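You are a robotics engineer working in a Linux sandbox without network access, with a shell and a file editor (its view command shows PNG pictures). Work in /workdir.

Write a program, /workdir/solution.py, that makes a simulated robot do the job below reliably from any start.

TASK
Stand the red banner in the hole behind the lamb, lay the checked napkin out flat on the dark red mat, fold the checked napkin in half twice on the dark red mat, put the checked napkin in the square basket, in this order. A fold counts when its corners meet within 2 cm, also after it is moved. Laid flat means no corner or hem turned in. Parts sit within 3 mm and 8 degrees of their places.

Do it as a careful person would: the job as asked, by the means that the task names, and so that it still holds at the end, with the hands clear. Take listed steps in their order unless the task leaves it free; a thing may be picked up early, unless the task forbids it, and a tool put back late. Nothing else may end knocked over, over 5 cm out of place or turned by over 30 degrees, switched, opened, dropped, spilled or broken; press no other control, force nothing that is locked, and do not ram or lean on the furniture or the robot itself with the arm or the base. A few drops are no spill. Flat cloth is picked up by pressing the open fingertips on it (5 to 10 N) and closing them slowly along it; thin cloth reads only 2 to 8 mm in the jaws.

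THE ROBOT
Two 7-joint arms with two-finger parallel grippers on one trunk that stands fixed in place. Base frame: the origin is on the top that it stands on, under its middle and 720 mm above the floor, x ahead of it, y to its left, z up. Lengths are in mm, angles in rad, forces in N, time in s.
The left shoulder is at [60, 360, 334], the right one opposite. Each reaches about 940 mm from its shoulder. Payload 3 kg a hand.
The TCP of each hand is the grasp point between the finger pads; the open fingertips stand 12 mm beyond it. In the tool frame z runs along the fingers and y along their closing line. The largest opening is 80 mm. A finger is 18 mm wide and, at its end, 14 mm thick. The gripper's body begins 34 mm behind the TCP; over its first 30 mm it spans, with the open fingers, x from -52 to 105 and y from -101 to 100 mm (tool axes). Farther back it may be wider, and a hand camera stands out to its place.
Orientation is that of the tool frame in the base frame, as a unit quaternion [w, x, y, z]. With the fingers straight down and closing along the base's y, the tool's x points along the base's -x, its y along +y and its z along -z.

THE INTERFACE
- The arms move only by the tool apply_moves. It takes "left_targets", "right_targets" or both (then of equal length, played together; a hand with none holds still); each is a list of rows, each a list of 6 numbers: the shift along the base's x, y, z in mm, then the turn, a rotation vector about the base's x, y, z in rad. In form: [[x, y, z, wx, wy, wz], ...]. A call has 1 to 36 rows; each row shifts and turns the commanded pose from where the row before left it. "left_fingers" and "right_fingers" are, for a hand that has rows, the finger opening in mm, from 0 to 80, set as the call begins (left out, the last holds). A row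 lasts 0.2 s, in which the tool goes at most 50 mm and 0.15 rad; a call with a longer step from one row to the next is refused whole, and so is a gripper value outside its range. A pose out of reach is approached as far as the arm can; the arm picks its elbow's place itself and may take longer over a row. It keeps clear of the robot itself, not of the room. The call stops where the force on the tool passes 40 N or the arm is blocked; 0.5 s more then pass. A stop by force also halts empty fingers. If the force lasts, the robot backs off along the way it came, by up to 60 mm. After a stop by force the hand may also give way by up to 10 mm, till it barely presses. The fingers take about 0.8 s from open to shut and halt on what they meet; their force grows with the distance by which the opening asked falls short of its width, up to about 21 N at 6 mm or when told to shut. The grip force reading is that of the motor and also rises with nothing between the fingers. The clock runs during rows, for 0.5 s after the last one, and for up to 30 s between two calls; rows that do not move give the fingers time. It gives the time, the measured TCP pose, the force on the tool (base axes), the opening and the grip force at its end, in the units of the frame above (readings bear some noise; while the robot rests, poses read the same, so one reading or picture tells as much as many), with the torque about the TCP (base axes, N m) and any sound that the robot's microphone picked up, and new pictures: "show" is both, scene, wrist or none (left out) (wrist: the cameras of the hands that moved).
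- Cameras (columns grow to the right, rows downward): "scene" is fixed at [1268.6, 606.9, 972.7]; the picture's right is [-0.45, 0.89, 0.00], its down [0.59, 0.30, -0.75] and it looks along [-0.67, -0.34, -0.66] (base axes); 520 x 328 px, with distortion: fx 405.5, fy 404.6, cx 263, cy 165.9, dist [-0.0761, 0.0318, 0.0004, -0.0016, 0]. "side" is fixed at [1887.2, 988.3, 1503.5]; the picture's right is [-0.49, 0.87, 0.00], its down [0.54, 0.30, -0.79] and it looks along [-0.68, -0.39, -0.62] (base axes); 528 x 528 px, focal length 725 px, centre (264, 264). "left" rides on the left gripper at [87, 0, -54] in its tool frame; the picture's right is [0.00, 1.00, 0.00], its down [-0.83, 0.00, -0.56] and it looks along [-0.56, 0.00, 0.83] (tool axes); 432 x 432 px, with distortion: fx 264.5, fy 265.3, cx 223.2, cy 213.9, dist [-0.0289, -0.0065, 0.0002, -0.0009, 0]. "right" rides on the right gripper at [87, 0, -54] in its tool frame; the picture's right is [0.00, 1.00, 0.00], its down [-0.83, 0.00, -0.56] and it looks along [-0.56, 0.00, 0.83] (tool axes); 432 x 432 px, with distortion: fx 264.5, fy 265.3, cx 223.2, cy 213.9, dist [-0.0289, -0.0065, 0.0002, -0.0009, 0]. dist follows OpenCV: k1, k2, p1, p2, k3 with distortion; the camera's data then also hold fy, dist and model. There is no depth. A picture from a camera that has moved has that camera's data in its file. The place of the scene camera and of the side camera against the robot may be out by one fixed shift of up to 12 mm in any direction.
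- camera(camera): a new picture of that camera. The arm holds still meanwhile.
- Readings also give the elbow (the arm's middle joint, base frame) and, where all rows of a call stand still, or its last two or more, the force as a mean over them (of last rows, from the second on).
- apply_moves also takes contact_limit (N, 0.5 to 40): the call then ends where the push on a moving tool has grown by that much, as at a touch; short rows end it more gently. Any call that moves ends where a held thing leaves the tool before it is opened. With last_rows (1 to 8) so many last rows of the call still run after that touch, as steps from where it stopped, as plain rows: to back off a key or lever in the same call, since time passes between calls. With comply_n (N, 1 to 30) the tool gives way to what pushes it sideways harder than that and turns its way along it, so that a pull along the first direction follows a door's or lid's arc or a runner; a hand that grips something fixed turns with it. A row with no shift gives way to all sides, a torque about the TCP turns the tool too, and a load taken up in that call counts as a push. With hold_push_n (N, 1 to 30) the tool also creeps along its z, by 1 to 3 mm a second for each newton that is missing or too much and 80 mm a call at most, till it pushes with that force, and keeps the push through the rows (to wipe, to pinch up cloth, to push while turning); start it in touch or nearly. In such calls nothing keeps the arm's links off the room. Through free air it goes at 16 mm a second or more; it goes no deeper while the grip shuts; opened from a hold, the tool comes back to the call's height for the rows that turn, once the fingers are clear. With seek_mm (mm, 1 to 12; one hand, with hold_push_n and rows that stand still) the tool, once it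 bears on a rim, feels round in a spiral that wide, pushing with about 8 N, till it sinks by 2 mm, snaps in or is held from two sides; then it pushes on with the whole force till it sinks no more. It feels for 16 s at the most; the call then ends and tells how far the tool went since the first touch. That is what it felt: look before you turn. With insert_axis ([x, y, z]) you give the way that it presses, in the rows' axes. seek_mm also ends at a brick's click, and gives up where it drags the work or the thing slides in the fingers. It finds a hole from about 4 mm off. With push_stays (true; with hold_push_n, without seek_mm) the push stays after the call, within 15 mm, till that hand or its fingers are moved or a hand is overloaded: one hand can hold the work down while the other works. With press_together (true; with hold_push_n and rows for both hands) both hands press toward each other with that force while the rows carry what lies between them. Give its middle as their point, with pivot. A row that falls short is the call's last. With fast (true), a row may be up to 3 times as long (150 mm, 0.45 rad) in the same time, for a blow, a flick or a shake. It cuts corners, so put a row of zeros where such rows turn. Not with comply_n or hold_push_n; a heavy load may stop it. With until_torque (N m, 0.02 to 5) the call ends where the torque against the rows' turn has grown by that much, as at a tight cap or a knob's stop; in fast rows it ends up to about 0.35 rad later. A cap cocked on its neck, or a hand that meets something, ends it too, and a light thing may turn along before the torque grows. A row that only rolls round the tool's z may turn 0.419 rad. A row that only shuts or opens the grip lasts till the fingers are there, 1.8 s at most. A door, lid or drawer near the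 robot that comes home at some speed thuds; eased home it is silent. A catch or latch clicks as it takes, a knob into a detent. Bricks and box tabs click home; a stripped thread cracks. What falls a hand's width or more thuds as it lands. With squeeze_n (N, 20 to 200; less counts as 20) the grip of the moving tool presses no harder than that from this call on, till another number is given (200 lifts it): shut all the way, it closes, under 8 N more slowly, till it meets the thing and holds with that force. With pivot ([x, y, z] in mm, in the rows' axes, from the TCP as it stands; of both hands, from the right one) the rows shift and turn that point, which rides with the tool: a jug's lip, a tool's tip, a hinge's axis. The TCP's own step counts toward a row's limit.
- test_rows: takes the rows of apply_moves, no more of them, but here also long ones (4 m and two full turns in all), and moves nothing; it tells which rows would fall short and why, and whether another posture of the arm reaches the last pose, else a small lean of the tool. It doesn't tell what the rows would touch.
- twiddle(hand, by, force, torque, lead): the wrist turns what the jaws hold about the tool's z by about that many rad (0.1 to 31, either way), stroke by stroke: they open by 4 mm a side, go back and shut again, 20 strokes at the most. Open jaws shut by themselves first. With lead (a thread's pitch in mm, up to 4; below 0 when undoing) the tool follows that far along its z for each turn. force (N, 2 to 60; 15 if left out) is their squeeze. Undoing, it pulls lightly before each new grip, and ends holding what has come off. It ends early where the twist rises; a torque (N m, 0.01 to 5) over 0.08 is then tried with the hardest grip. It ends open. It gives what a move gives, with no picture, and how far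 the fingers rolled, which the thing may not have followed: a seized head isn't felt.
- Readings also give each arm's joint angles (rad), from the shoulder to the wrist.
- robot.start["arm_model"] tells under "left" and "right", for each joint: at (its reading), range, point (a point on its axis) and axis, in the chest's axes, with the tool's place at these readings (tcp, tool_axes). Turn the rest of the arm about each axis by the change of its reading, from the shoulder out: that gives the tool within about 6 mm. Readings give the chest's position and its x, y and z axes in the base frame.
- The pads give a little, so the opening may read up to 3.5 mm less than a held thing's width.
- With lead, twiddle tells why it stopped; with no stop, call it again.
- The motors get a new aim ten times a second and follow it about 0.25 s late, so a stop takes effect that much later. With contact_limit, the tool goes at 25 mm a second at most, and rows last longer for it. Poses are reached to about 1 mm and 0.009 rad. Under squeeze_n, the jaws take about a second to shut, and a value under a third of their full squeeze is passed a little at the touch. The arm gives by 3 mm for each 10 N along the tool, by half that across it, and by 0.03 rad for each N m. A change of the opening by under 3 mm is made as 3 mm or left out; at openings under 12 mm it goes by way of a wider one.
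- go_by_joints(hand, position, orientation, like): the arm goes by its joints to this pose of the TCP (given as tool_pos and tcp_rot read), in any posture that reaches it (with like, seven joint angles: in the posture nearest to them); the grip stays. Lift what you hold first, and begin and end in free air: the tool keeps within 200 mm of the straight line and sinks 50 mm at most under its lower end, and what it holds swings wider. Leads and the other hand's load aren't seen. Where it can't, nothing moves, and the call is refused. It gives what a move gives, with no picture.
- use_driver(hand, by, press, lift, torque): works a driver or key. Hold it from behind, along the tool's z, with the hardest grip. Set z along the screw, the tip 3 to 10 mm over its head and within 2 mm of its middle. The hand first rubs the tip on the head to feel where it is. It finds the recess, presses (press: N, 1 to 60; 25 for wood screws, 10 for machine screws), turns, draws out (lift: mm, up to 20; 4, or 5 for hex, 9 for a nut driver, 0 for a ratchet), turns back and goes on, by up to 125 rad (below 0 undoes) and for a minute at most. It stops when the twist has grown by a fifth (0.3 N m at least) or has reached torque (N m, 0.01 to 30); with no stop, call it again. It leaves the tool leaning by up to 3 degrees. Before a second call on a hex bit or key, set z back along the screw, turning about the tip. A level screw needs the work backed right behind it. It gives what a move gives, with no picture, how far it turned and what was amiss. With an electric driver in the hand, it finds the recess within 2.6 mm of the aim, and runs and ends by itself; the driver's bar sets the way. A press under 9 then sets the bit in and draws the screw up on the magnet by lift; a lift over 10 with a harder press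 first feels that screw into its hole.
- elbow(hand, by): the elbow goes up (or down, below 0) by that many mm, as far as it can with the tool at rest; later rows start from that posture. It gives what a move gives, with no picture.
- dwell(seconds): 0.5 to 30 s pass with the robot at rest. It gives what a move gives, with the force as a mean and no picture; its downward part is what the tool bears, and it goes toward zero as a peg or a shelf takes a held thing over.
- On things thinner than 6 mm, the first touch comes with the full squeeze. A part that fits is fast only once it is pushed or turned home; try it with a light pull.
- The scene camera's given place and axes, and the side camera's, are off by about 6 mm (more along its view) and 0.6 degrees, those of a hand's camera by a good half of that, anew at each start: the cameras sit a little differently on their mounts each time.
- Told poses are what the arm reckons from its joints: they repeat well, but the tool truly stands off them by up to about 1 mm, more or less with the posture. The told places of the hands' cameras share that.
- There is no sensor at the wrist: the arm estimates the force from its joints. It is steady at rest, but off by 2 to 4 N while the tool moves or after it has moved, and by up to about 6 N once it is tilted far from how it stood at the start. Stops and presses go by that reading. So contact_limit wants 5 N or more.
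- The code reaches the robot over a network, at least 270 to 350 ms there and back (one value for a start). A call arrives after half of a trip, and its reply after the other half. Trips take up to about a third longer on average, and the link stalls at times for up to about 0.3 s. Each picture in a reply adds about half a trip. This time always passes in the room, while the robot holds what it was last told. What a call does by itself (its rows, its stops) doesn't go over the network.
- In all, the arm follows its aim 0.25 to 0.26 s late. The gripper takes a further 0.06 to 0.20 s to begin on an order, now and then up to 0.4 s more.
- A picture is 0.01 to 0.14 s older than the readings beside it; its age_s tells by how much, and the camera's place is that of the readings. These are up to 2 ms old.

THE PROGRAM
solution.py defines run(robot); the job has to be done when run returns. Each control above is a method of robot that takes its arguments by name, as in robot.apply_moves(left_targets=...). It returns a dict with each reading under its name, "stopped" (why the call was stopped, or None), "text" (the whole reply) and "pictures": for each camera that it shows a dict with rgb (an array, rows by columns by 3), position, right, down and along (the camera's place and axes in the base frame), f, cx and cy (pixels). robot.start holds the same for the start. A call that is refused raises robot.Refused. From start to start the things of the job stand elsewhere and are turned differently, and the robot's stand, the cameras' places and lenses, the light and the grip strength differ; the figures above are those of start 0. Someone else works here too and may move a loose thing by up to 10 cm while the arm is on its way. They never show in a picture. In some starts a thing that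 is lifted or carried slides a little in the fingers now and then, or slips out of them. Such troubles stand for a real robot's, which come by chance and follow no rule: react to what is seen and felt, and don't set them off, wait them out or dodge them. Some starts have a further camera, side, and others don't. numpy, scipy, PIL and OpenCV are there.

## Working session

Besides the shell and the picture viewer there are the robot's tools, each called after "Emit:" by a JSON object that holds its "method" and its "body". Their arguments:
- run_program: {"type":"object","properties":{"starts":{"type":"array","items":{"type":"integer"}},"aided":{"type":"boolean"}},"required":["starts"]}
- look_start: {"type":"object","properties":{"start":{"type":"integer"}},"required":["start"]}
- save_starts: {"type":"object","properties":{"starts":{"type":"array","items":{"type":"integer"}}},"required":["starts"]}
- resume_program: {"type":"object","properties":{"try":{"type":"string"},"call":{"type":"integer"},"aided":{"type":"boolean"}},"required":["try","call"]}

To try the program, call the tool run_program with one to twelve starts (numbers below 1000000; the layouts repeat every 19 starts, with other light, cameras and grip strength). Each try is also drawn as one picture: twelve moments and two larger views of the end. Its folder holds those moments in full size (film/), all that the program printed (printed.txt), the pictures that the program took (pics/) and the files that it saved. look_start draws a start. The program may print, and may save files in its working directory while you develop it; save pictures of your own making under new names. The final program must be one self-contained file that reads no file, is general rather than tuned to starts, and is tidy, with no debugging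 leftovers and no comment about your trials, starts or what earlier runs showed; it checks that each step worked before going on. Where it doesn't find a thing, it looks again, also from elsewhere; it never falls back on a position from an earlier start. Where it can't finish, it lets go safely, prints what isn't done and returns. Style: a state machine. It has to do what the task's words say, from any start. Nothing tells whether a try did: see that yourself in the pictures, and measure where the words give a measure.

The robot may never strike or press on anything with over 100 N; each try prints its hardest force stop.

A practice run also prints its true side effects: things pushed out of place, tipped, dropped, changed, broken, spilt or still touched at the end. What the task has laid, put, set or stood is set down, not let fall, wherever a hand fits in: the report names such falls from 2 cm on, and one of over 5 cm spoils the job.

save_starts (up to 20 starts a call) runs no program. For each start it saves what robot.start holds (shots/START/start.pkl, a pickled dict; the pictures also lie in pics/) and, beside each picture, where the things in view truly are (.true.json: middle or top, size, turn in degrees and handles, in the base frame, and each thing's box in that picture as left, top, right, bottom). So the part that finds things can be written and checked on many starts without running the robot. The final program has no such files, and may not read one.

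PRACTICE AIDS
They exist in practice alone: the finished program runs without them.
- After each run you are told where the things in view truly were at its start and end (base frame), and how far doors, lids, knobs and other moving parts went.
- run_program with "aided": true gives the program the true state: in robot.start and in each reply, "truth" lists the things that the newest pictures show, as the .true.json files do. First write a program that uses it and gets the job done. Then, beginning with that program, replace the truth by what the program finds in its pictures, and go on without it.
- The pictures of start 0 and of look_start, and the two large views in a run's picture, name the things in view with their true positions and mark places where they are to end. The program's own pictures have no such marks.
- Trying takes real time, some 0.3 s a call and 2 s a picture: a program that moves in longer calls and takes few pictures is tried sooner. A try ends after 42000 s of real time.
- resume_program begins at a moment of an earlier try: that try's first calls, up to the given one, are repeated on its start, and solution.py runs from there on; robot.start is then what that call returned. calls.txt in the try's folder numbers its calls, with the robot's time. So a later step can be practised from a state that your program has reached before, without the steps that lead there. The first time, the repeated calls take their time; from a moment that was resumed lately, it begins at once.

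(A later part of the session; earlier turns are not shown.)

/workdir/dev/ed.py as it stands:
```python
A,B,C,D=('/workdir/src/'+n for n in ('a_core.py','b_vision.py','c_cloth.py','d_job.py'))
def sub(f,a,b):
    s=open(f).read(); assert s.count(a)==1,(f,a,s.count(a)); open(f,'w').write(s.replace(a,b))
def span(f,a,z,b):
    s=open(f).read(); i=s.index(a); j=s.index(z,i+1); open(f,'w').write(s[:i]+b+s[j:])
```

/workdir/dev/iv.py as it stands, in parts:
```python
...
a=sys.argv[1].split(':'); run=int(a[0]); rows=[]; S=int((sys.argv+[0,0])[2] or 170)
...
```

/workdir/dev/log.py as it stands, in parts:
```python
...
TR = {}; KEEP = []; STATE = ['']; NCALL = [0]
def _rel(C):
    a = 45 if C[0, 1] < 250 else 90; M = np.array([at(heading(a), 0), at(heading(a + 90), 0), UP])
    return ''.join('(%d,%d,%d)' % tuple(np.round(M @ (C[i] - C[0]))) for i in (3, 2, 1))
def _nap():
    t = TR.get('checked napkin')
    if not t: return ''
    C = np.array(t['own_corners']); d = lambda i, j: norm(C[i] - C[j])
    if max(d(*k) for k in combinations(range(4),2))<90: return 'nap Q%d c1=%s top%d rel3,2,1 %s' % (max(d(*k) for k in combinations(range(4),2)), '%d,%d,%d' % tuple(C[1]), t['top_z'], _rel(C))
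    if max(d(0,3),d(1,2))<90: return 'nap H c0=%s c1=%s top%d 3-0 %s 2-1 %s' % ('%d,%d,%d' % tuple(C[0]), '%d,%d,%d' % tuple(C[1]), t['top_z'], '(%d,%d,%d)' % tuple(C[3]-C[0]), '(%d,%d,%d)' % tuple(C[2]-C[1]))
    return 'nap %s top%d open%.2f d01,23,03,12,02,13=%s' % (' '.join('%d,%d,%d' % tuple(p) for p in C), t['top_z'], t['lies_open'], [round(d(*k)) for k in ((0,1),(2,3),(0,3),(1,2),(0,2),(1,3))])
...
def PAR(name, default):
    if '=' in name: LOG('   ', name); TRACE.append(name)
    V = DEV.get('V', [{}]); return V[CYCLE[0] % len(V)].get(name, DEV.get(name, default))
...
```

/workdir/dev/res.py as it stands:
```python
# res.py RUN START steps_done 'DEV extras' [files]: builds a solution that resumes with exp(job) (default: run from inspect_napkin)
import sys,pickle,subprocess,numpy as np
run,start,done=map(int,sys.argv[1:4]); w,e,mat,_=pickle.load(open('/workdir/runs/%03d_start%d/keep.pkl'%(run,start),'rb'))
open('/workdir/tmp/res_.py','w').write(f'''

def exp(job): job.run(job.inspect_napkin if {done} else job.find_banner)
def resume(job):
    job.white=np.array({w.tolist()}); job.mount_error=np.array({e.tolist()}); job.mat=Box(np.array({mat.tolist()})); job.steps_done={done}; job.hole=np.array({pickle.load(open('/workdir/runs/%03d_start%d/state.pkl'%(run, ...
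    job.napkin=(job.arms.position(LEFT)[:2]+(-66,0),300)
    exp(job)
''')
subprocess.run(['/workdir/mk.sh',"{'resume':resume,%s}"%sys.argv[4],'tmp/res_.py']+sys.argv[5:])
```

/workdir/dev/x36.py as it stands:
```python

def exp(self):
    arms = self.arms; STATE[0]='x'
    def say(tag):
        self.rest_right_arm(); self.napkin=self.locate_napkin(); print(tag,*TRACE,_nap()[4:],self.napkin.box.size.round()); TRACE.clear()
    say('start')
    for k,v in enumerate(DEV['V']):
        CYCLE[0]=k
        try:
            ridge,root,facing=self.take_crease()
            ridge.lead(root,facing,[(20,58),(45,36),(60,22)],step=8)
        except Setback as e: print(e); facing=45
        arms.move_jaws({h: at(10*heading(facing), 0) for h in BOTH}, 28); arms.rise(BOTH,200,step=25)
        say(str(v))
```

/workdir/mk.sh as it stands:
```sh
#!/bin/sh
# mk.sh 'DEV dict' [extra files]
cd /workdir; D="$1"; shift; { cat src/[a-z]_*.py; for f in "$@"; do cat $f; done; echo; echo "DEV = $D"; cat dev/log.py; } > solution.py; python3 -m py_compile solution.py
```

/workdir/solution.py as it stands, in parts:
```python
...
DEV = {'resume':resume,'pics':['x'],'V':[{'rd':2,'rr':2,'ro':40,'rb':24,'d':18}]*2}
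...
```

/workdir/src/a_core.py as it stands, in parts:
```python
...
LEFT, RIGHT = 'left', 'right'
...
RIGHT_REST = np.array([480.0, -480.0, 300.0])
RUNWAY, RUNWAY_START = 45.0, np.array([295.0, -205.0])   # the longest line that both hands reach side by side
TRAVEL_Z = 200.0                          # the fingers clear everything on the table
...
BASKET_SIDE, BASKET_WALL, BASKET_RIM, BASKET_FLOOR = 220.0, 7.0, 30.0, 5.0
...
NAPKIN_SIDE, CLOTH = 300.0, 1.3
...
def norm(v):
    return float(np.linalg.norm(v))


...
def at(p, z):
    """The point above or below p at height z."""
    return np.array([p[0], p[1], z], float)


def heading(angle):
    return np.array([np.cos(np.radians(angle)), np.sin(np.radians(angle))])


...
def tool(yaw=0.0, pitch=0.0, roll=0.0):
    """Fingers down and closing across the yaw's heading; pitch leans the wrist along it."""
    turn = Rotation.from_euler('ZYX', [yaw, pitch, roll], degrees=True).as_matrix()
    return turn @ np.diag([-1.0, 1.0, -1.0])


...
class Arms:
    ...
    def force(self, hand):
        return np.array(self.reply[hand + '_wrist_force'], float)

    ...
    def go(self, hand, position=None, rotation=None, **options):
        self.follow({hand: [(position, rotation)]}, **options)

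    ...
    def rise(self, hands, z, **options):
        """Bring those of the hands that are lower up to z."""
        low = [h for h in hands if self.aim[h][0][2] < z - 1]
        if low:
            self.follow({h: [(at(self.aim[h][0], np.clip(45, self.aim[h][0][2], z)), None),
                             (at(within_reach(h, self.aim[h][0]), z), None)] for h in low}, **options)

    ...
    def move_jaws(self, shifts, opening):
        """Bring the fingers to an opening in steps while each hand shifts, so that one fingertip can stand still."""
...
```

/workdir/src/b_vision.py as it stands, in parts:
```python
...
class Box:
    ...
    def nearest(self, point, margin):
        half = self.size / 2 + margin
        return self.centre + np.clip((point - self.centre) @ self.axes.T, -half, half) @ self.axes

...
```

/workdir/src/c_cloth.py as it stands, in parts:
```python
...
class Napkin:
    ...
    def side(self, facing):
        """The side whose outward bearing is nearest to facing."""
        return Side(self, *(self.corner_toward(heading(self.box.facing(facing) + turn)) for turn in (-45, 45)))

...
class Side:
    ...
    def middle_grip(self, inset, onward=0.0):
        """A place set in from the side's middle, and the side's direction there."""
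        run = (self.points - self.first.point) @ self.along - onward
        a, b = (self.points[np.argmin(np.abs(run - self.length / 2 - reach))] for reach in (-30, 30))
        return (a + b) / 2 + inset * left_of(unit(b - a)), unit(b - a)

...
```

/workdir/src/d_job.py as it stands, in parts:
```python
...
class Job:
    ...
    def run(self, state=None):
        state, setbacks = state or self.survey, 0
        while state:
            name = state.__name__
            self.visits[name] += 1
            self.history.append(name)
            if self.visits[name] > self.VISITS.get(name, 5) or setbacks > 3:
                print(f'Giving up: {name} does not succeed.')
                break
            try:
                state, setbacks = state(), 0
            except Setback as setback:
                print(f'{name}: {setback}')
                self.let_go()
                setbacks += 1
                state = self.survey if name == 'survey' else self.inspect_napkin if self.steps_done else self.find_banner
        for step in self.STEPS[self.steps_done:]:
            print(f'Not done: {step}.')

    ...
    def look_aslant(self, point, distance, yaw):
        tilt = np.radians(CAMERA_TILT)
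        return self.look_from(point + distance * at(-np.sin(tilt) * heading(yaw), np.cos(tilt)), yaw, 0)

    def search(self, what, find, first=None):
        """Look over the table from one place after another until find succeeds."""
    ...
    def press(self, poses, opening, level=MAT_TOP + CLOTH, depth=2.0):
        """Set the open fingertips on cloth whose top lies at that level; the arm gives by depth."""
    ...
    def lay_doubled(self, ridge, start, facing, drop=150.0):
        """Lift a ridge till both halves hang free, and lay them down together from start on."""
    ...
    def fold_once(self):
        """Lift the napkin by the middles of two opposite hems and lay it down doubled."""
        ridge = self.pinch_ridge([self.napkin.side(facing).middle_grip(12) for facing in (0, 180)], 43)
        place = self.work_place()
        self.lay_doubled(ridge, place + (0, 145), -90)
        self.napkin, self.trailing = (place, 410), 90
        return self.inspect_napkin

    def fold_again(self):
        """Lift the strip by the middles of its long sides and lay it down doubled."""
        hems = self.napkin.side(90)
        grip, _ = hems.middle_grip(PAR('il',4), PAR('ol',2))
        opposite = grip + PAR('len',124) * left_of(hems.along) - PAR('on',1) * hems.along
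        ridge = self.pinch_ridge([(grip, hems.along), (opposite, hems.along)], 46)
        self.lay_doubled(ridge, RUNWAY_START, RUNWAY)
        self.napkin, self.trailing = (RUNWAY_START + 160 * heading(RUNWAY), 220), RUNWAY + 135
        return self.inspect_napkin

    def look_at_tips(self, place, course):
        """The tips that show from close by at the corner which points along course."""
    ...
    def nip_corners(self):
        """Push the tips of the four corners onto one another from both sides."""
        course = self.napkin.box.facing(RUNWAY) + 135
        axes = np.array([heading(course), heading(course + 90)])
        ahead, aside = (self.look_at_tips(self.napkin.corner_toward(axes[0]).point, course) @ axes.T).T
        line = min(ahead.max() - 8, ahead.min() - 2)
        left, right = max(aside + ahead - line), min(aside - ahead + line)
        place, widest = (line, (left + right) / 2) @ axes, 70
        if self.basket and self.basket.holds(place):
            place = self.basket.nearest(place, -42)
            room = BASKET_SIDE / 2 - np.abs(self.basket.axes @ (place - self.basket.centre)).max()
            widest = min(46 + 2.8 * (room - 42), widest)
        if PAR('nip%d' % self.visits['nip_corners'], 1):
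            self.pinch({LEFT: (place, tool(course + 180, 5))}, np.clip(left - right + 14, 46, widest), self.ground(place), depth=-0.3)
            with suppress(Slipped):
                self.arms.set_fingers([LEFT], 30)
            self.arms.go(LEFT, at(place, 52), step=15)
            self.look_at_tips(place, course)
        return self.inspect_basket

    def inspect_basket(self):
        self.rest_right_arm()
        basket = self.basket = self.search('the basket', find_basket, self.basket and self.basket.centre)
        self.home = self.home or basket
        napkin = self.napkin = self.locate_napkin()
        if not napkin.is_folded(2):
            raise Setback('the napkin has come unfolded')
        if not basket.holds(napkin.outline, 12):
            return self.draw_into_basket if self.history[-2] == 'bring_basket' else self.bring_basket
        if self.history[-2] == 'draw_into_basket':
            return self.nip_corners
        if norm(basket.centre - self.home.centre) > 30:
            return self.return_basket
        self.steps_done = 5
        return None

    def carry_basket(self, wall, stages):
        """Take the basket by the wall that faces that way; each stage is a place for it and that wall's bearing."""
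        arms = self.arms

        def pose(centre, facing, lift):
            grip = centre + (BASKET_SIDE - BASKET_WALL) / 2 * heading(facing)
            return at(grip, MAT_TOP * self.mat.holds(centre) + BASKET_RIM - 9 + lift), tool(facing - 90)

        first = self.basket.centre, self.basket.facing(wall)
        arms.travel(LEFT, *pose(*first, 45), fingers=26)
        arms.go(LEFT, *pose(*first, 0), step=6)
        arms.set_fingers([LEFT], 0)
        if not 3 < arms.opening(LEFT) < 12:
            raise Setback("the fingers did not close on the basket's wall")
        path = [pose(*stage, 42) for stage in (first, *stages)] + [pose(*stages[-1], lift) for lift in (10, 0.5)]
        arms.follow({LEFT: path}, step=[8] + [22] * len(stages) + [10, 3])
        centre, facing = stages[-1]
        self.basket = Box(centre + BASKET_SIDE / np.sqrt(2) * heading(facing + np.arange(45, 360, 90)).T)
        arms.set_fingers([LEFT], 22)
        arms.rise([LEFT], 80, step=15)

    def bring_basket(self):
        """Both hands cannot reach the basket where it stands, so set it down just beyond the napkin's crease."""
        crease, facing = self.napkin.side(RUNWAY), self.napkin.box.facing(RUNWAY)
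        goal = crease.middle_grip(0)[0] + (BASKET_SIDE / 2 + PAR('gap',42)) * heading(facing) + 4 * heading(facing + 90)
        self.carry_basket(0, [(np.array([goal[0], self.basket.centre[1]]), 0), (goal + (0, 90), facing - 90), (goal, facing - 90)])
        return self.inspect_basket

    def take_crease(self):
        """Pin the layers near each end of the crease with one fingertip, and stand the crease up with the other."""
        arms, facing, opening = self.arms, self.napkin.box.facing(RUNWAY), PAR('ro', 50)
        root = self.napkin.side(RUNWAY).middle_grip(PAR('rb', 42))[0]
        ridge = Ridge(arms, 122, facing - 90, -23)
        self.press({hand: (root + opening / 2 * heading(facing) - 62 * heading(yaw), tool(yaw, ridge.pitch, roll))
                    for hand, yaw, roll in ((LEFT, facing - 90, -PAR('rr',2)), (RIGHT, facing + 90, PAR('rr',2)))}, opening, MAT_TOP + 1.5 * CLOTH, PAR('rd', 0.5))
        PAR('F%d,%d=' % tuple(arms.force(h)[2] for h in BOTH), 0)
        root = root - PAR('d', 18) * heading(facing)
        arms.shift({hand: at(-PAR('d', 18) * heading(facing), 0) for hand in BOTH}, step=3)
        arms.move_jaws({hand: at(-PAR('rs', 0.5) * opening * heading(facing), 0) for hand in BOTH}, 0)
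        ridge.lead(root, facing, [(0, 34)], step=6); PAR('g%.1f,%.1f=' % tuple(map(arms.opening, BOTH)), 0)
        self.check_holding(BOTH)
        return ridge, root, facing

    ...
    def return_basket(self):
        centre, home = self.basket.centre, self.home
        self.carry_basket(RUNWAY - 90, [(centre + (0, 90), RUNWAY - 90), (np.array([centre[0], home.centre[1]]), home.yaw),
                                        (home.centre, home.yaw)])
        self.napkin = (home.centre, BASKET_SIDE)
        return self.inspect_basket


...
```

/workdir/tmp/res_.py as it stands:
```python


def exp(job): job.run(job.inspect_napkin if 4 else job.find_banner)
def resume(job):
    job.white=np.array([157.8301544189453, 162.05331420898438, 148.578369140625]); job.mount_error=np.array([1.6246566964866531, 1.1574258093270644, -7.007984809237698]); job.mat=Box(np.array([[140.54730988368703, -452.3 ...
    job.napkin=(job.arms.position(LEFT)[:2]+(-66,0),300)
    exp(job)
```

```bash
cd /workdir/dev; cat > e26.py <<'E'
from ed import *
span(D,"        root = root - PAR('d', 18)","        arms.move_jaws({hand: at(-PAR('rs'","")
sub(D,"PAR('ro', 50)","PAR('ro', 36)"); sub(D,"PAR('rb', 42)","PAR('rb', 25) + 2 * self.visits['draw_into_basket'] - 2"); sub(D,"PAR('rd', 0.5)","PAR('rd', 2)")
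sub(D,'''        self.lay_doubled(ridge, RUNWAY_START, RUNWAY)
        self.napkin, self.trailing = (RUNWAY_START +''','''        start = self.mat.nearest(RUNWAY_START, -45)
        self.lay_doubled(ridge, start, RUNWAY)
        self.napkin, self.trailing = (start +''')
sub(A,"np.array([295.0, -205.0])","np.array([330.0, -240.0])")
sub(D,"PAR('on',1)","PAR('on',5)")
sub(D,"[self.napkin.side(facing).middle_grip(12) for facing in (0, 180)]","[self.napkin.side(facing).middle_grip(12, onward) for facing, onward in ((0, PAR('d1',2.5)), (180, -PAR('d1',2.5)))]")
sub(D,"self.inspect_napkin if self.steps_done else self.find_banner","self.inspect_basket if self.steps_done > 3 else self.inspect_napkin if self.steps_done else self.find_banner")
sub(D,"""            return self.draw_into_basket if self.history[-2] == 'bring_basket' else self.bring_basket""",
"""            goal, facing = self.berth()
            ready = norm(basket.centre - goal) < 12 and abs(basket.facing(facing) - facing) < 7
            return self.draw_into_basket if ready else self.bring_basket""")
span(D,"    def bring_basket(self):","        return self.inspect_basket",'''    def berth(self):
        """The place for the basket just beyond the napkin's crease, and the bearing that leads into it."""
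        crease, facing = self.napkin.side(RUNWAY), self.napkin.box.facing(RUNWAY)
        return crease.middle_grip(0, 4)[0] + (BASKET_SIDE / 2 + PAR('gap',42)) * heading(facing), facing

    def bring_basket(self):
        """Both hands cannot reach the basket where it stands, so bring it to the napkin."""
        goal, facing = self.berth()
        self.carry_basket([(np.array([goal[0], self.basket.centre[1]]), self.basket.facing(-22)),
                           (goal + (0, 90), facing - 90), (goal, facing - 90)])
''')
sub(D,"def carry_basket(self, wall, stages):","def carry_basket(self, stages):")
sub(D,"by the wall that faces that way;","by its far wall;")
sub(D,"self.basket.facing(wall)","self.basket.facing(-22)")
sub(D,"self.carry_basket(RUNWAY - 90, [","self.carry_basket([")
sub(D,"def take_crease","def grip_crease"); sub(D,"self.take_crease()","self.grip_crease()")
E
PYTHONPATH=. python3 e26.py; sed -i 's/take_crease/grip_crease/' x36.py; cd ..; ./mk.sh "{'stop':{'shake_out_napkin':1,'open_napkin':1,'spread_napkin':3},'nip1':0,'nip2':0}"
```

```text
(no output)
```

Emit:
{"method": "run_program", "body": {"starts": [208,209,210,211,212,213,214,215], "aided": true}}

```text
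start 208: the program ran to its end; ended at 423 s after 139 calls; force stops 0; side effects: none; picture: runs/112_start208/film.png
truly, at the start (base frame, mm): plaster lamb middle [271.0, 226.0, 40.0], turned 153.0 degrees; easter banner middle [408.0, 218.0, 73.0], turned -81.0 degrees; checked napkin middle [599.0, 322.0, 11.0], its own corners [[504.0, 440.0, 1.0], [507.0, 224.0, 1.0], [690.0, 192.0, 1.0], [683.0, 427.0, 1.0]], 48% lying open; dark red mat top [406.0, -148.0, 4.0], turned -91.0 degrees; square basket top [361.0, 413.0, 5.0], turned -90.0 degrees; square basket middle [361.0, 413.0, 15.0], turned -90.0 degrees; white egg middle [546.0, 742.0, 71.0], turned 0.0 degrees; banner block middle [404.0, 245.0, 12.0], turned -81.0 degrees; white egg middle [494.0, 794.0, 71.0], turned 0.0 degrees; dye bowl middle [290.0, 750.0, 80.0], turned 0.0 degrees; dark red mat middle [406.0, -148.0, 2.0], turned -91.0 degrees; boiled egg tray middle [520.0, 820.0, 50.0], turned 90.0 degrees; white egg middle [546.0, 846.0, 71.0], turned 0.0 degrees
truly, at the end (base frame, mm): plaster lamb middle [270.0, 226.0, 40.0], turned 153.0 degrees; easter banner middle [333.0, 191.0, 71.0], turned -32.0 degrees; checked napkin middle [368.0, 388.0, 9.0], its own corners [[300.0, 315.0, 6.0], [294.0, 317.0, 14.0], [293.0, 315.0, 7.0], [307.0, 317.0, 7.0]], 27% lying open; dark red mat top [406.0, -148.0, 4.0], turned -91.0 degrees; square basket top [358.0, 413.0, 5.0], turned -90.0 degrees; square basket middle [358.0, 413.0, 15.0], turned -90.0 degrees; banner block middle [404.0, 245.0, 12.0], turned -81.0 degrees; small t-shirt middle [369.0, -584.0, 52.0], its own corners (two of the hem, then the upper outer ends) [[479.0, -559.0, 55.0], [476.0, -634.0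, 49.0], [397.0, -651.0, 51.0], [400.0, -521.0, 52.0]], the middle of its top edge [480.0, -582.0, 51.0], 29% lying open; folded t-shirt middle [376.0, -582.0, 31.0], turned -89.0 degrees; folded t-shirt middle [387.0, -589.0, 10.0], turned -91.0 degrees; white egg middle [546.0, 742.0, 71.0], turned 0.0 degrees; dye bowl middle [290.0, 750.0, 80.0], turned 0.0 degrees; white egg middle [494.0, 794.0, 71.0], turned 0.0 degrees
draw_into_basket: the right hand holds no cloth
find plan [0.48] fetc [0.78] spre [1.00] smoo [0.99] fold [0.51/9,11] fold [0.27/20(-6,-2,0)(-16,13,0)(-11,11,7)] s0=0.27/20 nip_ [0.27/20] brin [0.27/20] F4,4= g2.9,0.0= draw [0.27/19(-7,-3,0)(-13,14,0)(-8,13,8)] F5,3= g3.1,1.6= draw [0.27/15(1,-7,1)(-1,7,1)(1,6,8)] s0=0.27/15 nip_ [0.27/15] retu [0.27/15(2,-7,1)(0,7,1)(2,6,8)] t=422 real 613

start 209: the program ran to its end; ended at 554 s after 178 calls; force stops 0; side effects: napkin basket was pushed out of place; picture: runs/112_start209/film.png
truly, at the start (base frame, mm): plaster lamb middle [226.0, 230.0, 40.0], turned 152.0 degrees; easter banner middle [435.0, 214.0, 73.0], turned -84.0 degrees; checked napkin middle [599.0, 322.0, 11.0], its own corners [[504.0, 440.0, 1.0], [507.0, 224.0, 1.0], [690.0, 192.0, 1.0], [683.0, 427.0, 1.0]], 48% lying open; dark red mat top [447.0, -151.0, 4.0], turned -90.0 degrees; square basket top [361.0, 413.0, 5.0], turned -90.0 degrees; banner block middle [432.0, 241.0, 12.0], turned -84.0 degrees; dark red mat middle [447.0, -151.0, 2.0], turned -90.0 degrees; square basket middle [361.0, 413.0, 15.0], turned -90.0 degrees; white egg middle [546.0, 742.0, 71.0], turned 0.0 degrees; dye bowl middle [290.0, 750.0, 80.0], turned 0.0 degrees; white egg middle [494.0, 794.0, 71.0],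 turned 0.0 degrees
truly, at the end (base frame, mm): plaster lamb middle [226.0, 230.0, 40.0], turned 152.0 degrees; easter banner middle [287.0, 192.0, 71.0], turned -38.0 degrees; checked napkin middle [594.0, 15.0, 14.0], its own corners [[492.0, 24.0, 10.0], [493.0, 34.0, 15.0], [488.0, 34.0, 15.0], [502.0, 14.0, 11.0]], 26% lying open; dark red mat top [447.0, -151.0, 4.0], turned -90.0 degrees; square basket top [620.0, 44.0, 9.0], turned -135.0 degrees; small t-shirt middle [369.0, -584.0, 52.0], its own corners (two of the hem, then the upper outer ends) [[479.0, -559.0, 55.0], [476.0, -634.0, 49.0], [397.0, -651.0, 51.0], [400.0, -521.0, 52.0]], the middle of its top edge [480.0, -582.0, 51.0], 29% lying open; folded t-shirt middle [376.0, -582.0, 31.0], turned -89.0 degrees; folded t-shirt middle [387.0, -589.0, 10.0], turned -91.0 degrees; dark red mat middle [447.0, -151.0, 2.0], turned -90.0 degrees
fold_once: the right hand holds no cloth
draw_into_basket: the right hand fell short of its aim
inspect_basket: the basket is not to be seen
inspect_basket: the basket is not to be seen
inspect_basket: the basket is not to be seen
Giving up: inspect_basket does not succeed.
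Not done: put the napkin in the basket.
find plan [0.48] fetc [0.77] spre [1.00] smoo [1.00] fold [0.91] spre [1.00] smoo [1.00] fold [0.51/7,16] fold [0.28/23(-6,-15,1)(-9,8,0)(-4,3,9)] s0=0.28/23 nip_ [0.28/23] brin [0.28/23] F4,4= g3.2,1.5= draw [0.26/25(0,-14,1)(4,10,5)(8,6,5)] [0.26/25] [0.26/25] t=553 real 754

start 210: the program ran to its end; ended at 405 s after 123 calls; force stops 0; side effects: none; picture: runs/112_start210/film.png
truly, at the start (base frame, mm): plaster lamb middle [292.0, 217.0, 40.0], turned 162.0 degrees; easter banner middle [437.0, 200.0, 73.0], turned -83.0 degrees; checked napkin middle [599.0, 322.0, 11.0], its own corners [[504.0, 440.0, 1.0], [507.0, 224.0, 1.0], [690.0, 192.0, 1.0], [683.0, 427.0, 1.0]], 48% lying open; dark red mat top [414.0, -150.0, 4.0], turned -90.0 degrees; square basket top [361.0, 413.0, 5.0], turned -90.0 degrees; square basket middle [361.0, 413.0, 15.0], turned -90.0 degrees; white egg middle [546.0, 742.0, 71.0], turned 0.0 degrees; white egg middle [494.0, 794.0, 71.0], turned 0.0 degrees; dye bowl middle [290.0, 750.0, 80.0], turned 0.0 degrees; boiled egg tray middle [520.0, 820.0, 50.0], turned 90.0 degrees; dark red mat middle [414.0, -150.0, 2.0], turned -90.0 degrees; white egg middle [546.0, 846.0, 71.0], turned 0.0 degrees; banner block middle [433.0, 227.0, 12.0], turned -83.0 degrees; white egg middle [494.0, 898.0, 71.0], turned 0.0 degrees
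truly, at the end (base frame, mm): plaster lamb middle [291.0, 217.0, 40.0], turned 162.0 degrees; easter banner middle [358.0, 190.0, 71.0], turned -28.0 degrees; checked napkin middle [364.0, 394.0, 12.0], its own corners [[309.0, 310.0, 7.0], [287.0, 342.0, 7.0], [294.0, 325.0, 9.0], [285.0, 329.0, 6.0]], 26% lying open; dark red mat top [414.0, -150.0, 4.0], turned -90.0 degrees; square basket top [357.0, 413.0, 5.0], turned -90.0 degrees; square basket middle [357.0, 413.0, 15.0], turned -90.0 degrees; banner block middle [436.0, 227.0, 12.0], turned -85.0 degrees; small t-shirt middle [369.0, -584.0, 52.0], its own corners (two of the hem, then the upper outer ends) [[479.0, -559.0, 55.0], [476.0, -634.0, 49.0], [397.0, -651.0, 51.0], [400.0, -521.0, 52.0]], the middle of its top edge [480.0, -582.0, 51.0], 29% lying open; folded t-shirt middle [376.0, -582.0, 31.0], turned -89.0 degrees; folded t-shirt middle [387.0, -589.0, 10.0], turned -91.0 degrees; white egg middle [546.0, 742.0, 71.0], turned 0.0 degrees; dye bowl middle [290.0, 750.0, 80.0], turned 0.0 degrees; white egg middle [494.0, 794.0, 71.0], turned 0.0 degrees
find plan [0.48] fetc [0.78] spre [1.00] smoo [1.00] fold [0.52/19,22] fold [0.27/47(9,30,0)(1,28,2)(23,40,0)] s24=0.27/47 nip_ [0.27/47] brin [0.27/47] F4,0= g2.7,1.5= draw [0.27/40(19,23,-1)(15,15,2)(33,22,0)] s30=0.27/40 nip_ [0.27/40] retu [0.26/39(19,24,-1)(15,15,2)(32,22,0)] t=404 real 605

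start 211: the program ran to its end; ended at 428 s after 139 calls; force stops 0; side effects: none; picture: runs/112_start211/film.png
truly, at the start (base frame, mm): plaster lamb middle [277.0, 204.0, 40.0], turned -178.0 degrees; easter banner middle [411.0, 214.0, 73.0], turned -78.0 degrees; checked napkin middle [599.0, 322.0, 11.0], its own corners [[504.0, 440.0, 1.0], [507.0, 224.0, 1.0], [690.0, 192.0, 1.0], [683.0, 427.0, 1.0]], 48% lying open; dark red mat top [414.0, -145.0, 4.0], turned -89.0 degrees; square basket top [361.0, 413.0, 5.0], turned -90.0 degrees; square basket middle [361.0, 413.0, 15.0], turned -90.0 degrees; white egg middle [546.0, 742.0, 71.0], turned 0.0 degrees; dark red mat middle [414.0, -145.0, 2.0], turned -89.0 degrees; banner block middle [406.0, 241.0, 12.0], turned -78.0 degrees; boiled egg tray middle [520.0, 820.0, 50.0], turned 90.0 degrees
truly, at the end (base frame, mm): plaster lamb middle [277.0, 204.0, 40.0], turned -177.0 degrees; easter banner middle [345.0, 192.0, 71.0], turned -31.0 degrees; checked napkin middle [367.0, 395.0, 8.0], its own corners [[300.0, 324.0, 6.0], [285.0, 327.0, 7.0], [287.0, 326.0, 6.0], [308.0, 325.0, 6.0]], 28% lying open; dark red mat top [414.0, -145.0, 4.0], turned -89.0 degrees; square basket top [360.0, 410.0, 5.0], turned -90.0 degrees; square basket middle [360.0, 410.0, 15.0], turned -90.0 degrees; banner block middle [405.0, 240.0, 12.0], turned -78.0 degrees; small t-shirt middle [369.0, -584.0, 52.0], its own corners (two of the hem, then the upper outer ends) [[479.0, -559.0, 55.0], [476.0, -634.0, 49.0], [397.0, -651.0, 51.0], [400.0, -521.0, 52.0]], the middle of its top edge [480.0, -582.0, 51.0], 29% lying open; folded t-shirt middle [376.0, -582.0, 31.0], turned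 -89.0 degrees; folded t-shirt middle [387.0, -589.0, 10.0], turned -91.0 degrees; white egg middle [546.0, 742.0, 71.0], turned 0.0 degrees
draw_into_basket: stopped in row 3 (right hand): the held thing left the tool
find plan [0.48] fetc [0.75] spre [1.00] smoo [1.00] fold [0.52/6,10] fold [0.28/19(-6,-11,0)(-15,6,0)(-10,6,1)] s0=0.28/19 nip_ [0.28/19] brin [0.28/19] F5,5= draw [0.28/19(-7,-10,0)(-13,8,0)(-10,8,1)] F5,4= g3.3,3.4= draw [0.29/24(0,-8,0)(1,13,0)(4,16,1)] s0=0.29/24 nip_ [0.29/24] retu [0.28/23(1,-8,0)(2,13,0)(3,15,1)] t=428 real 635

start 212: the program ran to its end; ended at 552 s after 176 calls; force stops 0; side effects: none; picture: runs/112_start212/film.png
truly, at the start (base frame, mm): plaster lamb middle [225.0, 224.0, 40.0], turned 161.0 degrees; easter banner middle [430.0, 217.0, 73.0], turned -98.0 degrees; checked napkin middle [599.0, 322.0, 11.0], its own corners [[504.0, 440.0, 1.0], [507.0, 224.0, 1.0], [690.0, 192.0, 1.0], [683.0, 427.0, 1.0]], 48% lying open; dark red mat top [419.0, -157.0, 4.0], turned -89.0 degrees; square basket top [361.0, 413.0, 5.0], turned -90.0 degrees; dark red mat middle [419.0, -157.0, 2.0], turned -89.0 degrees; square basket middle [361.0, 413.0, 15.0], turned -90.0 degrees; banner block middle [433.0, 244.0, 12.0], turned -98.0 degrees; white egg middle [546.0, 742.0, 71.0], turned 0.0 degrees; white egg middle [494.0, 794.0, 71.0], turned 0.0 degrees; dye bowl middle [290.0, 750.0, 80.0], turned 0.0 degrees
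truly, at the end (base frame, mm): plaster lamb middle [225.0, 224.0, 40.0], turned 161.0 degrees; easter banner middle [287.0, 191.0, 71.0], turned -45.0 degrees; checked napkin middle [366.0, 394.0, 8.0], its own corners [[301.0, 323.0, 6.0], [292.0, 326.0, 25.0], [288.0, 319.0, 6.0], [312.0, 322.0, 6.0]], 28% lying open; dark red mat top [419.0, -157.0, 4.0], turned -89.0 degrees; square basket top [364.0, 404.0, 5.0], turned -90.0 degrees; square basket middle [364.0, 404.0, 15.0], turned -90.0 degrees; banner block middle [433.0, 244.0, 12.0], turned -98.0 degrees; small t-shirt middle [369.0, -584.0, 52.0], its own corners (two of the hem, then the upper outer ends) [[479.0, -559.0, 55.0], [476.0, -634.0, 49.0], [397.0, -651.0, 51.0], [400.0, -521.0, 52.0]], the middle of its top edge [480.0, -582.0, 51.0], 29% lying open; folded t-shirt middle [376.0, -582.0, 31.0], turned -89.0 degrees; folded t-shirt middle [387.0, -589.0, 10.0], turned -91.0 degrees; white egg middle [546.0, 742.0, 71.0], turned 0.0 degrees; dye bowl middle [290.0, 750.0, 80.0], turned 0.0 degrees; white egg middle [494.0, 794.0, 71.0], turned 0.0 degrees; dark red mat middle [419.0, -157.0, 2.0], turned -89.0 degrees
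draw_into_basket: stopped in row 3 (right hand): the held thing left the tool
return_basket: stopped in row 36 (left hand): the held thing left the tool
return_basket: stopped in row 11 (left hand): the held thing left the tool
return_basket: stopped in row 6 (left hand): the held thing left the tool
find plan [0.48] fetc [0.75] spre [0.99] smoo [1.00] stro [1.00] fold [0.51/13,20] fold [0.28/22(-6,-6,0)(-13,11,0)(-5,4,19)] s0=0.28/22 nip_ [0.28/22] brin [0.28/22] F6,2= draw [0.28/23(-7,-7,0)(-13,12,0)(-6,4,20)] F5,4= g3.4,3.8= draw [0.29/25(0,-7,0)(-1,15,0)(6,8,19)] s0=0.29/25 nip_ [0.29/25] retu [0.29/27(-1,-11,0)(-4,12,0)(2,8,19)] retu [0.29/27(-4,-10,0)(1,14,0)(6,8,18)] retu [0.29/28(-5,-10,0)(0,14,0)(5,8,19)] retu [0.28/28(-1,-11,0)(-4,13,0)(3,9,19)] t=551 real 760

start 213: the program ran to its end; ended at 514 s after 165 calls; force stops 0; side effects: none; picture: runs/112_start213/film.png
truly, at the start (base frame, mm): plaster lamb middle [275.0, 246.0, 40.0], turned 169.0 degrees; easter banner middle [432.0, 209.0, 73.0], turned -103.0 degrees; checked napkin middle [599.0, 322.0, 11.0], its own corners [[504.0, 440.0, 1.0], [507.0, 224.0, 1.0], [690.0, 192.0, 1.0], [683.0, 427.0, 1.0]], 48% lying open; dark red mat top [438.0, -153.0, 4.0], turned -91.0 degrees; square basket top [361.0, 413.0, 5.0], turned -90.0 degrees; square basket middle [361.0, 413.0, 15.0], turned -90.0 degrees; dark red mat middle [438.0, -153.0, 2.0], turned -91.0 degrees; banner block middle [438.0, 236.0, 12.0], turned -103.0 degrees; dye bowl middle [290.0, 750.0, 80.0], turned 0.0 degrees; white egg middle [546.0, 742.0, 71.0], turned 0.0 degrees
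truly, at the end (base frame, mm): plaster lamb middle [275.0, 246.0, 40.0], turned 169.0 degrees; easter banner middle [344.0, 227.0, 71.0], turned -23.0 degrees; checked napkin middle [363.0, 402.0, 9.0], its own corners [[280.0, 332.0, 6.0], [289.0, 357.0, 17.0], [289.0, 335.0, 9.0], [285.0, 337.0, 7.0]], 27% lying open; dark red mat top [438.0, -153.0, 4.0], turned -91.0 degrees; square basket top [358.0, 411.0, 5.0], turned -90.0 degrees; square basket middle [358.0, 411.0, 15.0], turned -90.0 degrees; banner block middle [438.0, 236.0, 12.0], turned -103.0 degrees; small t-shirt middle [369.0, -584.0, 52.0], its own corners (two of the hem, then the upper outer ends) [[479.0, -559.0, 55.0], [476.0, -634.0, 49.0], [397.0, -651.0, 51.0], [400.0, -521.0, 52.0]], the middle of its top edge [480.0, -582.0, 51.0], 29% lying open; folded t-shirt middle [376.0, -582.0, 31.0], turned -89.0 degrees; folded t-shirt middle [387.0, -589.0, 10.0], turned -91.0 degrees; white egg middle [546.0, 742.0, 71.0], turned 0.0 degrees; dye bowl middle [290.0, 750.0, 80.0], turned 0.0 degrees; white egg middle [494.0, 794.0, 71.0], turned 0.0 degrees; dark red mat middle [438.0, -153.0, 2.0], turned -91.0 degrees
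draw_into_basket: the right hand holds no cloth
draw_into_basket: the right hand holds no cloth
find plan [0.48] fetc [0.76] spre [0.97] smoo [1.00] fold [0.52/11,14] fold [0.27/25(-4,-10,1)(-8,-9,3)(12,-1,15)] s12=0.27/25 nip_ [0.27/25] brin [0.27/25] F4,1= g2.7,0.0= draw [0.27/29(-1,-8,1)(-4,-9,3)(21,-1,15)] F3,1= g3.1,0.0= draw [0.27/28(-1,-7,1)(-4,-8,3)(21,-1,15)] brin [0.27/28] F2,1= g3.4,3.4= draw [0.26/29(4,-6,1)(3,-8,3)(25,-11,12)] s0=0.26/29 nip_ [0.26/29] retu [0.27/29(5,-5,1)(3,-9,3)(25,-9,11)] t=514 real 737

start 214: the program ran to its end; ended at 439 s after 132 calls; force stops 0; side effects: none; picture: runs/112_start214/film.png
truly, at the start (base frame, mm): plaster lamb middle [269.0, 225.0, 40.0], turned 163.0 degrees; easter banner middle [439.0, 226.0, 73.0], turned -88.0 degrees; checked napkin middle [599.0, 322.0, 11.0], its own corners [[504.0, 440.0, 1.0], [507.0, 224.0, 1.0], [690.0, 192.0, 1.0], [683.0, 427.0, 1.0]], 48% lying open; dark red mat top [398.0, -149.0, 4.0], turned -90.0 degrees; square basket top [361.0, 413.0, 5.0], turned -90.0 degrees; square basket middle [361.0, 413.0, 15.0], turned -90.0 degrees; banner block middle [438.0, 254.0, 12.0], turned -88.0 degrees; dark red mat middle [398.0, -149.0, 2.0], turned -90.0 degrees; white egg middle [546.0, 742.0, 71.0], turned 0.0 degrees; white egg middle [494.0, 794.0, 71.0], turned 0.0 degrees; dye bowl middle [290.0, 750.0, 80.0], turned 0.0 degrees
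truly, at the end (base frame, mm): plaster lamb middle [269.0, 225.0, 40.0], turned 163.0 degrees; easter banner middle [333.0, 196.0, 71.0], turned -38.0 degrees; checked napkin middle [373.0, 393.0, 9.0], its own corners [[306.0, 319.0, 6.0], [299.0, 324.0, 15.0], [311.0, 307.0, 6.0], [328.0, 310.0, 6.0]], 28% lying open; dark red mat top [398.0, -149.0, 4.0], turned -90.0 degrees; square basket top [360.0, 412.0, 5.0], turned -90.0 degrees; square basket middle [360.0, 412.0, 15.0], turned -90.0 degrees; banner block middle [437.0, 252.0, 12.0], turned -87.0 degrees; small t-shirt middle [369.0, -584.0, 52.0], its own corners (two of the hem, then the upper outer ends) [[479.0, -559.0, 55.0], [476.0, -634.0, 49.0], [397.0, -651.0, 51.0], [400.0, -521.0, 52.0]], the middle of its top edge [480.0, -582.0, 51.0], 29% lying open; folded t-shirt middle [376.0, -582.0, 31.0], turned -89.0 degrees; folded t-shirt middle [387.0, -589.0, 10.0], turned -91.0 degrees; white egg middle [546.0, 742.0, 71.0], turned 0.0 degrees; dye bowl middle [290.0, 750.0, 80.0], turned 0.0 degrees; white egg middle [494.0, 794.0, 71.0], turned 0.0 degrees
bring_basket: stopped in row 14 (left hand): the held thing left the tool
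find plan [0.48] fetc [0.75] spre [1.00] smoo [1.00] fold [0.52/11,12] fold [0.28/17(-5,-13,1)(-16,-1,2)(-6,-1,9)] s0=0.28/17 nip_ [0.28/17] brin [0.28/17] brin [0.28/17] F5,2= g2.2,2.4= draw [0.29/33(-8,-21,1)(-10,-6,15)(6,7,10)] s19=0.29/33 nip_ [0.29/33] retu [0.28/33(-9,-22,0)(-12,-5,0)(5,7,9)] t=438 real 663

start 215: the program ran to its end; ended at 570 s after 196 calls; force stops 0; side effects: napkin basket was pushed out of place; picture: runs/112_start215/film.png
truly, at the start (base frame, mm): plaster lamb middle [268.0, 437.0, 40.0], turned 177.0 degrees; easter banner middle [476.0, 413.0, 73.0], turned -57.0 degrees; checked napkin middle [599.0, 522.0, 11.0], its own corners [[504.0, 640.0, 1.0], [507.0, 424.0, 1.0], [690.0, 392.0, 1.0], [683.0, 627.0, 1.0]], 48% lying open; dark red mat top [394.0, 46.0, 4.0], turned -91.0 degrees; square basket top [361.0, 613.0, 5.0], turned -90.0 degrees; banner block middle [462.0, 436.0, 12.0], turned -57.0 degrees; dark red mat middle [394.0, 46.0, 2.0], turned -91.0 degrees; square basket middle [361.0, 613.0, 15.0], turned -90.0 degrees
truly, at the end (base frame, mm): plaster lamb middle [269.0, 437.0, 40.0], turned 177.0 degrees; easter banner middle [340.0, 441.0, 71.0], turned 13.0 degrees; checked napkin middle [453.0, -108.0, 11.0], its own corners [[411.0, -160.0, 5.0], [361.0, -139.0, 9.0], [344.0, -121.0, 5.0], [356.0, -130.0, 5.0]], 26% lying open; dark red mat top [394.0, 46.0, 4.0], turned -91.0 degrees; square basket top [578.0, 87.0, 9.0], turned -123.0 degrees; square basket middle [578.0, 87.0, 19.0], turned -123.0 degrees; dark red mat middle [394.0, 46.0, 2.0], turned -91.0 degrees; small t-shirt middle [369.0, -384.0, 52.0], its own corners (two of the hem, then the upper outer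 ends) [[479.0, -359.0, 55.0], [476.0, -434.0, 49.0], [397.0, -451.0, 51.0], [400.0, -321.0, 52.0]], the middle of its top edge [480.0, -382.0, 51.0], 29% lying open; folded t-shirt middle [376.0, -382.0, 31.0], turned -89.0 degrees; folded t-shirt middle [387.0, -389.0, 10.0], turned -91.0 degrees
draw_into_basket: the right hand holds no cloth
draw_into_basket: the right hand holds no cloth
draw_into_basket: the right hand holds no cloth
draw_into_basket: the right hand holds no cloth
draw_into_basket: the right hand holds no cloth
Giving up: draw_into_basket does not succeed.
Not done: put the napkin in the basket.
find plan [0.48] fetc [0.77] spre [0.98] smoo [1.00] fold [0.52/5,10] fold [0.27/70(-7,62,0)(-13,69,1)(-15,45,4)] s0=0.27/70 nip_ [0.27/70] brin [0.27/70] F3,1= g3.1,0.0= draw [0.27/72(-9,62,0)(-15,70,1)(-16,45,4)] brin [0.27/72] F3,1= g3.1,0.0= draw [0.27/73(-12,62,0)(-17,71,0)(-18,46,4)] F2,2= g3.8,0.0= draw [0.27/73(-17,59,0)(-22,70,0)(-23,44,4)] brin [0.27/73] F1,0= g3.1,1.0= draw [0.27/76(-18,60,0)(-20,74,1)(-25,43,4)] F2,0= g2.9,0.0= draw [0.26/78(-18,60,0)(-20,75,0)(-21,50,4)] t=570 real 776
```

```bash
cd /workdir; cat > dev/tb.sh <<'E'
#!/bin/bash
# tb.sh RUN: flat corner heights, fold-1 jaws/offsets, fold-2 jaws/offsets
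cd /workdir
for d in runs/$(printf %03d $1)_start*; do f=$d/log.txt; echo -n "${d##*start}: "; grep -E "^ +nap [0-9]" $f | tail -1 | awk '{split($2,a,",");split($3,b,",");split($4,c,",");split($5,d,","); printf "z[%s %s %s %s] ", a[3],b[3],c[3],d[3]}'
sed -n '/== fold_once/,/== inspect/p' $f | grep -E " 1(69|70|71)\.[0-9]\]" | tail -1 | grep -oE "w[0-9.]+" | tr '\n' ' '
grep -E "^ +nap H" $f | head -1 | awk '{printf "%s %s  ", $7,$9}'
sed -n '/== fold_again/,/== inspect/p' $f | grep -E " 1(69|70|71)\.[0-9]\]" | head -1 | grep -oE "w[0-9.]+" | tr '\n' ' '
grep -E "^ +nap Q" $f | head -1 | awk '{printf "%s %s %s", $2,$4,$6}';  echo; done
E
chmod +x dev/tb.sh; dev/tb.sh 112; grep -A3 "== fold_once" runs/112_start209/log.txt | head -0; sed -n '/== fold_once/,/== insp/p' runs/112_start209/log.txt | head -9 | cut -c1-130; grep "short\|sound" runs/112_start*/log.txt | cut -c10-330 | head -12; cd dev; python3 iv.py 112 165 -2: 4
```

```text
208: z[5 13 5 5] w1.9 w1.9 (-9,-7,0) (-5,-2,-7)  w2.4 w1.6 Q20 top36 (-6,-2,0)(-16,13,0)(-11,11,7)
209: z[5 9 5 5] w2.0 w1.7 (-3,-16,0) (-5,-2,-4)  w2.7 w1.9 Q22 top24 (-6,-15,1)(-9,8,0)(-4,3,9)
210: z[5 5 5 5] w1.9 w2.3 (-17,14,0) (-18,-6,1)  w2.1 w1.7 Q46 top29 (9,30,0)(1,28,2)(23,40,0)
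211: z[5 5 5 5] w2.2 w1.9 (-9,-5,0) (-4,-5,0)  w2.4 w1.8 Q18 top31 (-6,-11,0)(-15,6,0)(-10,6,1)
212: z[5 21 5 5] w1.9 w1.8 (-3,-13,0) (-9,1,-18)  w2.4 w1.8 Q21 top28 (-6,-6,0)(-13,11,0)(-5,4,19)
213: z[5 16 5 5] w2.0 w2.0 (-8,-7,0) (-8,-1,-11)  w3.1 w2.0 Q24 top25 (-4,-10,1)(-8,-9,3)(12,-1,15)
214: z[5 11 5 5] w2.0 w2.2 (-9,-7,0) (-10,-1,-6)  w2.4 w3.3 Q17 top23 (-5,-13,1)(-16,-1,2)(-6,-1,9)
215: z[5 9 5 5] w1.9 w1.9 (-7,-7,0) (-3,-2,-3)  w1.9 w1.9 Q70 top35 (-7,62,0)(-13,69,1)(-15,45,4)
== fold_once after call 55
  #56 t178 l [346.3, -50.4, 199.5] F[2, 0, 0] w42.5 j0.4 
  #57 t185 r [619.6, -30.4, 200.7] F[2, -1, 1] w42.7 j-0.4 
  #58 t187 l [346.7, -50.0, 49.9] F[1, 1, 0] w42.5 j0.3 | r [620.1, -30.7, 51.2] F[1, -1, 1] w42.7 j-0.3 
  #59 t190 l [346.9, -50.8, 18.4] F[0, 3, 8] w42.3 j0.2 | r [621.0, -30.7, 17.7] F[0, 0, 4] w42.7 j-0.3 
  #60 t194 l [347.1, -51.1, 18.5] F[0, 0, 8] w2.0 j0.2 | r [621.1, -31.3, 17.5] F[1, -1, 4] w0.0 j-0.3 
  #61 t196 l [346.3, -50.4, 34.1] F[2, 1, 0] w2.0 j0.2 | r [620.9, -31.3, 34.5] F[1, 0, 1] w0.0 j-0.3 
  #62 t197 l [346.3, -50.5, 34.2] F[2, 1, 0] w2.0 j0.2 | r [621.0, -31.3, 34.6] F[1, 0, 1] w0.0 j-0.3 
  #63 t198 l [346.3, -50.5, 34.1] F[1, 1, 0] w43.9 j0.2 | r [620.6, -30.2, 34.6] F[0, -1, 2] w43.7 j-0.3 
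start209/log.txt:  #146 t472 l [605.3, 101.9, 30.2] F[1, 2, 0] w3.2 j0.3 | r [683.7, 4.1, 32.1] F[2, 0, 4] w1.5 j-1.7  right hand out of reach, approached as far as the arm can: row 25 (row 25: joint 1, 2 at its end (1 is at the shoulder); short by 10.0 mm and 0.0 rad)
start209/log.txt:  #152 t481 r [683.3, 4.1, 266.2] F[2, 2, 0] w80.1 j-1.6  right hand out of reach, approached as far as the arm can: row 4 (row 4: joint 1 at its end (1 is at the shoulder); short by 33.0 mm and 0.0 rad)
```

View /workdir/tmp/m.png

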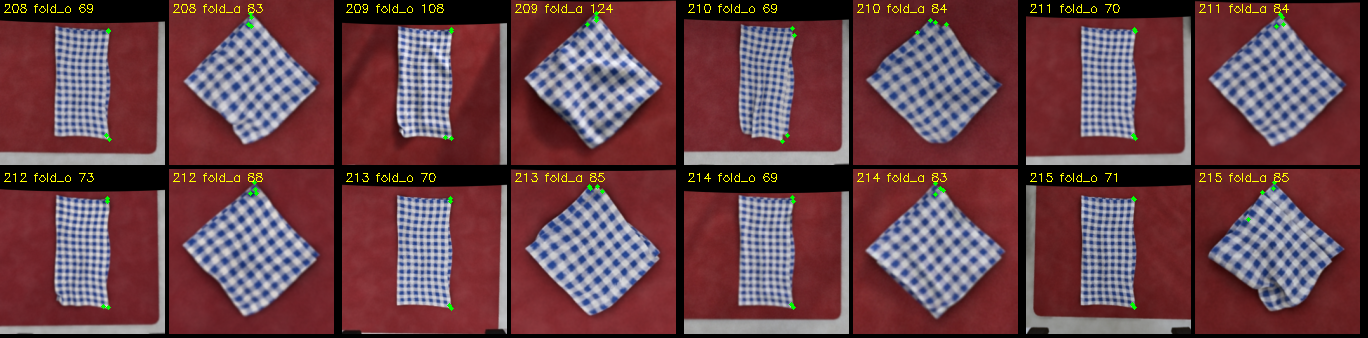

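```bash
cd /workdir; for s in 208 210 211 212 213 214; do echo $s $(grep "== nip" runs/112_start$s/log.txt | tail -1); done; cat > dev/x37.py <<'E'

def exp(self):
    arms = self.arms; STATE[0]='x'
    def CC(): return np.array(TR['checked napkin']['own_corners'])
    b=self.basket=self.search('b',find_basket,np.array([604.,34]))
    f=b.facing(45); d=heading(f+135); corner=b.centre+103*np.sqrt(2)*d
    def say(tag): print(tag,_nap()[4:8],_rel(CC()),'c0 from corner',((CC()[0,:2]-corner)@np.array([heading(f),heading(f+90)]).T).round(),CC()[0,2],arms.force(LEFT).round())
    say('start')
    tip=CC()[:,:2].mean(0); place=tip-DEV['back']*d
    self.press({LEFT:(place,tool(f-45))},DEV.get('op',0),9+3*CLOTH,DEV['depth'])
    z=arms.aim[LEFT][0][2]
    for over in DEV['over']:
        arms.go(LEFT,at(corner+(over-DEV['back'])*d,z),step=2,picture=True); say(over)
    arms.rise([LEFT],55,step=8)
    self.look_at_tips(corner-20*d,f+135); say('free')
    self.look_aslant(at(corner-20*d,15),150,f-90)
E
python3 dev/res.py 112 214 4 "'back':65,'depth':1.5,'over':[-10,0,10,20]" dev/x37.py
```

```text
208 == nip_corners after call 127
210 == nip_corners after call 111
211 == nip_corners after call 127
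212 == nip_corners after call 132
213 == nip_corners after call 153
214 == nip_corners after call 120
```

Emit:
{"method": "resume_program", "body": {"try": "112_start214", "call": 120, "aided": true}}

```text
start 214: the program ran to its end; ended at 430 s after 11 calls; force stops 0; side effects: napkin basket was pushed out of place; picture: runs/113_start214/film.png
truly, at the start (base frame, mm): plaster lamb middle [269.0, 225.0, 40.0], turned 163.0 degrees; easter banner middle [439.0, 226.0, 73.0], turned -88.0 degrees; checked napkin middle [599.0, 322.0, 11.0], its own corners [[504.0, 440.0, 1.0], [507.0, 224.0, 1.0], [690.0, 192.0, 1.0], [683.0, 427.0, 1.0]], 48% lying open; dark red mat top [398.0, -149.0, 4.0], turned -90.0 degrees; square basket top [361.0, 413.0, 5.0], turned -90.0 degrees; square basket middle [361.0, 413.0, 15.0], turned -90.0 degrees; banner block middle [438.0, 254.0, 12.0], turned -88.0 degrees; dark red mat middle [398.0, -149.0, 2.0], turned -90.0 degrees; white egg middle [546.0, 742.0, 71.0], turned 0.0 degrees; white egg middle [494.0, 794.0, 71.0], turned 0.0 degrees; dye bowl middle [290.0, 750.0, 80.0], turned 0.0 degrees
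truly, at the end (base frame, mm): plaster lamb middle [269.0, 225.0, 40.0], turned 163.0 degrees; easter banner middle [333.0, 196.0, 71.0], turned -38.0 degrees; checked napkin middle [566.0, 44.0, 14.0], its own corners [[474.0, 43.0, 10.0], [477.0, 47.0, 17.0], [470.0, 40.0, 30.0], [481.0, 30.0, 15.0]], 24% lying open; dark red mat top [398.0, -149.0, 4.0], turned -90.0 degrees; square basket top [618.0, 40.0, 9.0], turned -135.0 degrees; square basket middle [618.0, 40.0, 19.0], turned -135.0 degrees; dark red mat middle [398.0, -149.0, 2.0], turned -90.0 degrees; banner block middle [437.0, 252.0, 12.0], turned -87.0 degrees; small t-shirt middle [369.0, -584.0, 52.0], its own corners (two of the hem, then the upper outer ends) [[479.0, -559.0, 55.0], [476.0, -634.0, 49.0], [397.0, -651.0, 51.0], [400.0, -521.0, 52.0]], the middle of its top edge [480.0, -582.0, 51.0], 29% lying open; folded t-shirt middle [376.0, -582.0, 31.0], turned -89.0 degrees; folded t-shirt middle [387.0, -589.0, 10.0], turned -91.0 degrees
start Q32  (-8,-21,1)(-10,-6,15)(6,7,10) c0 from corner [ 10. -47.] 10.0 [ 1. -3.  3.]
-10 Q31  (-10,-21,1)(-11,-6,15)(6,4,12) c0 from corner [11. -1.] 10.0 [-1. -2.  4.]
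0 Q24  (-8,-16,2)(-8,-1,20)(8,1,10) c0 from corner [7. 2.] 10.0 [1. 2. 4.]
10 Q23  (-6,-15,4)(-6,1,21)(7,0,7) c0 from corner [6. 2.] 10.0 [1. 2. 3.]
20 Q20  (-5,-13,3)(-5,1,18)(8,0,5) c0 from corner [4. 2.] 12.0 [2. 1. 5.]
free Q21  (-4,-14,5)(-5,1,20)(5,1,7) c0 from corner [4. 2.] 10.0 [-0. -2.  2.]
s0=0.24/21 t=429 real 80
```

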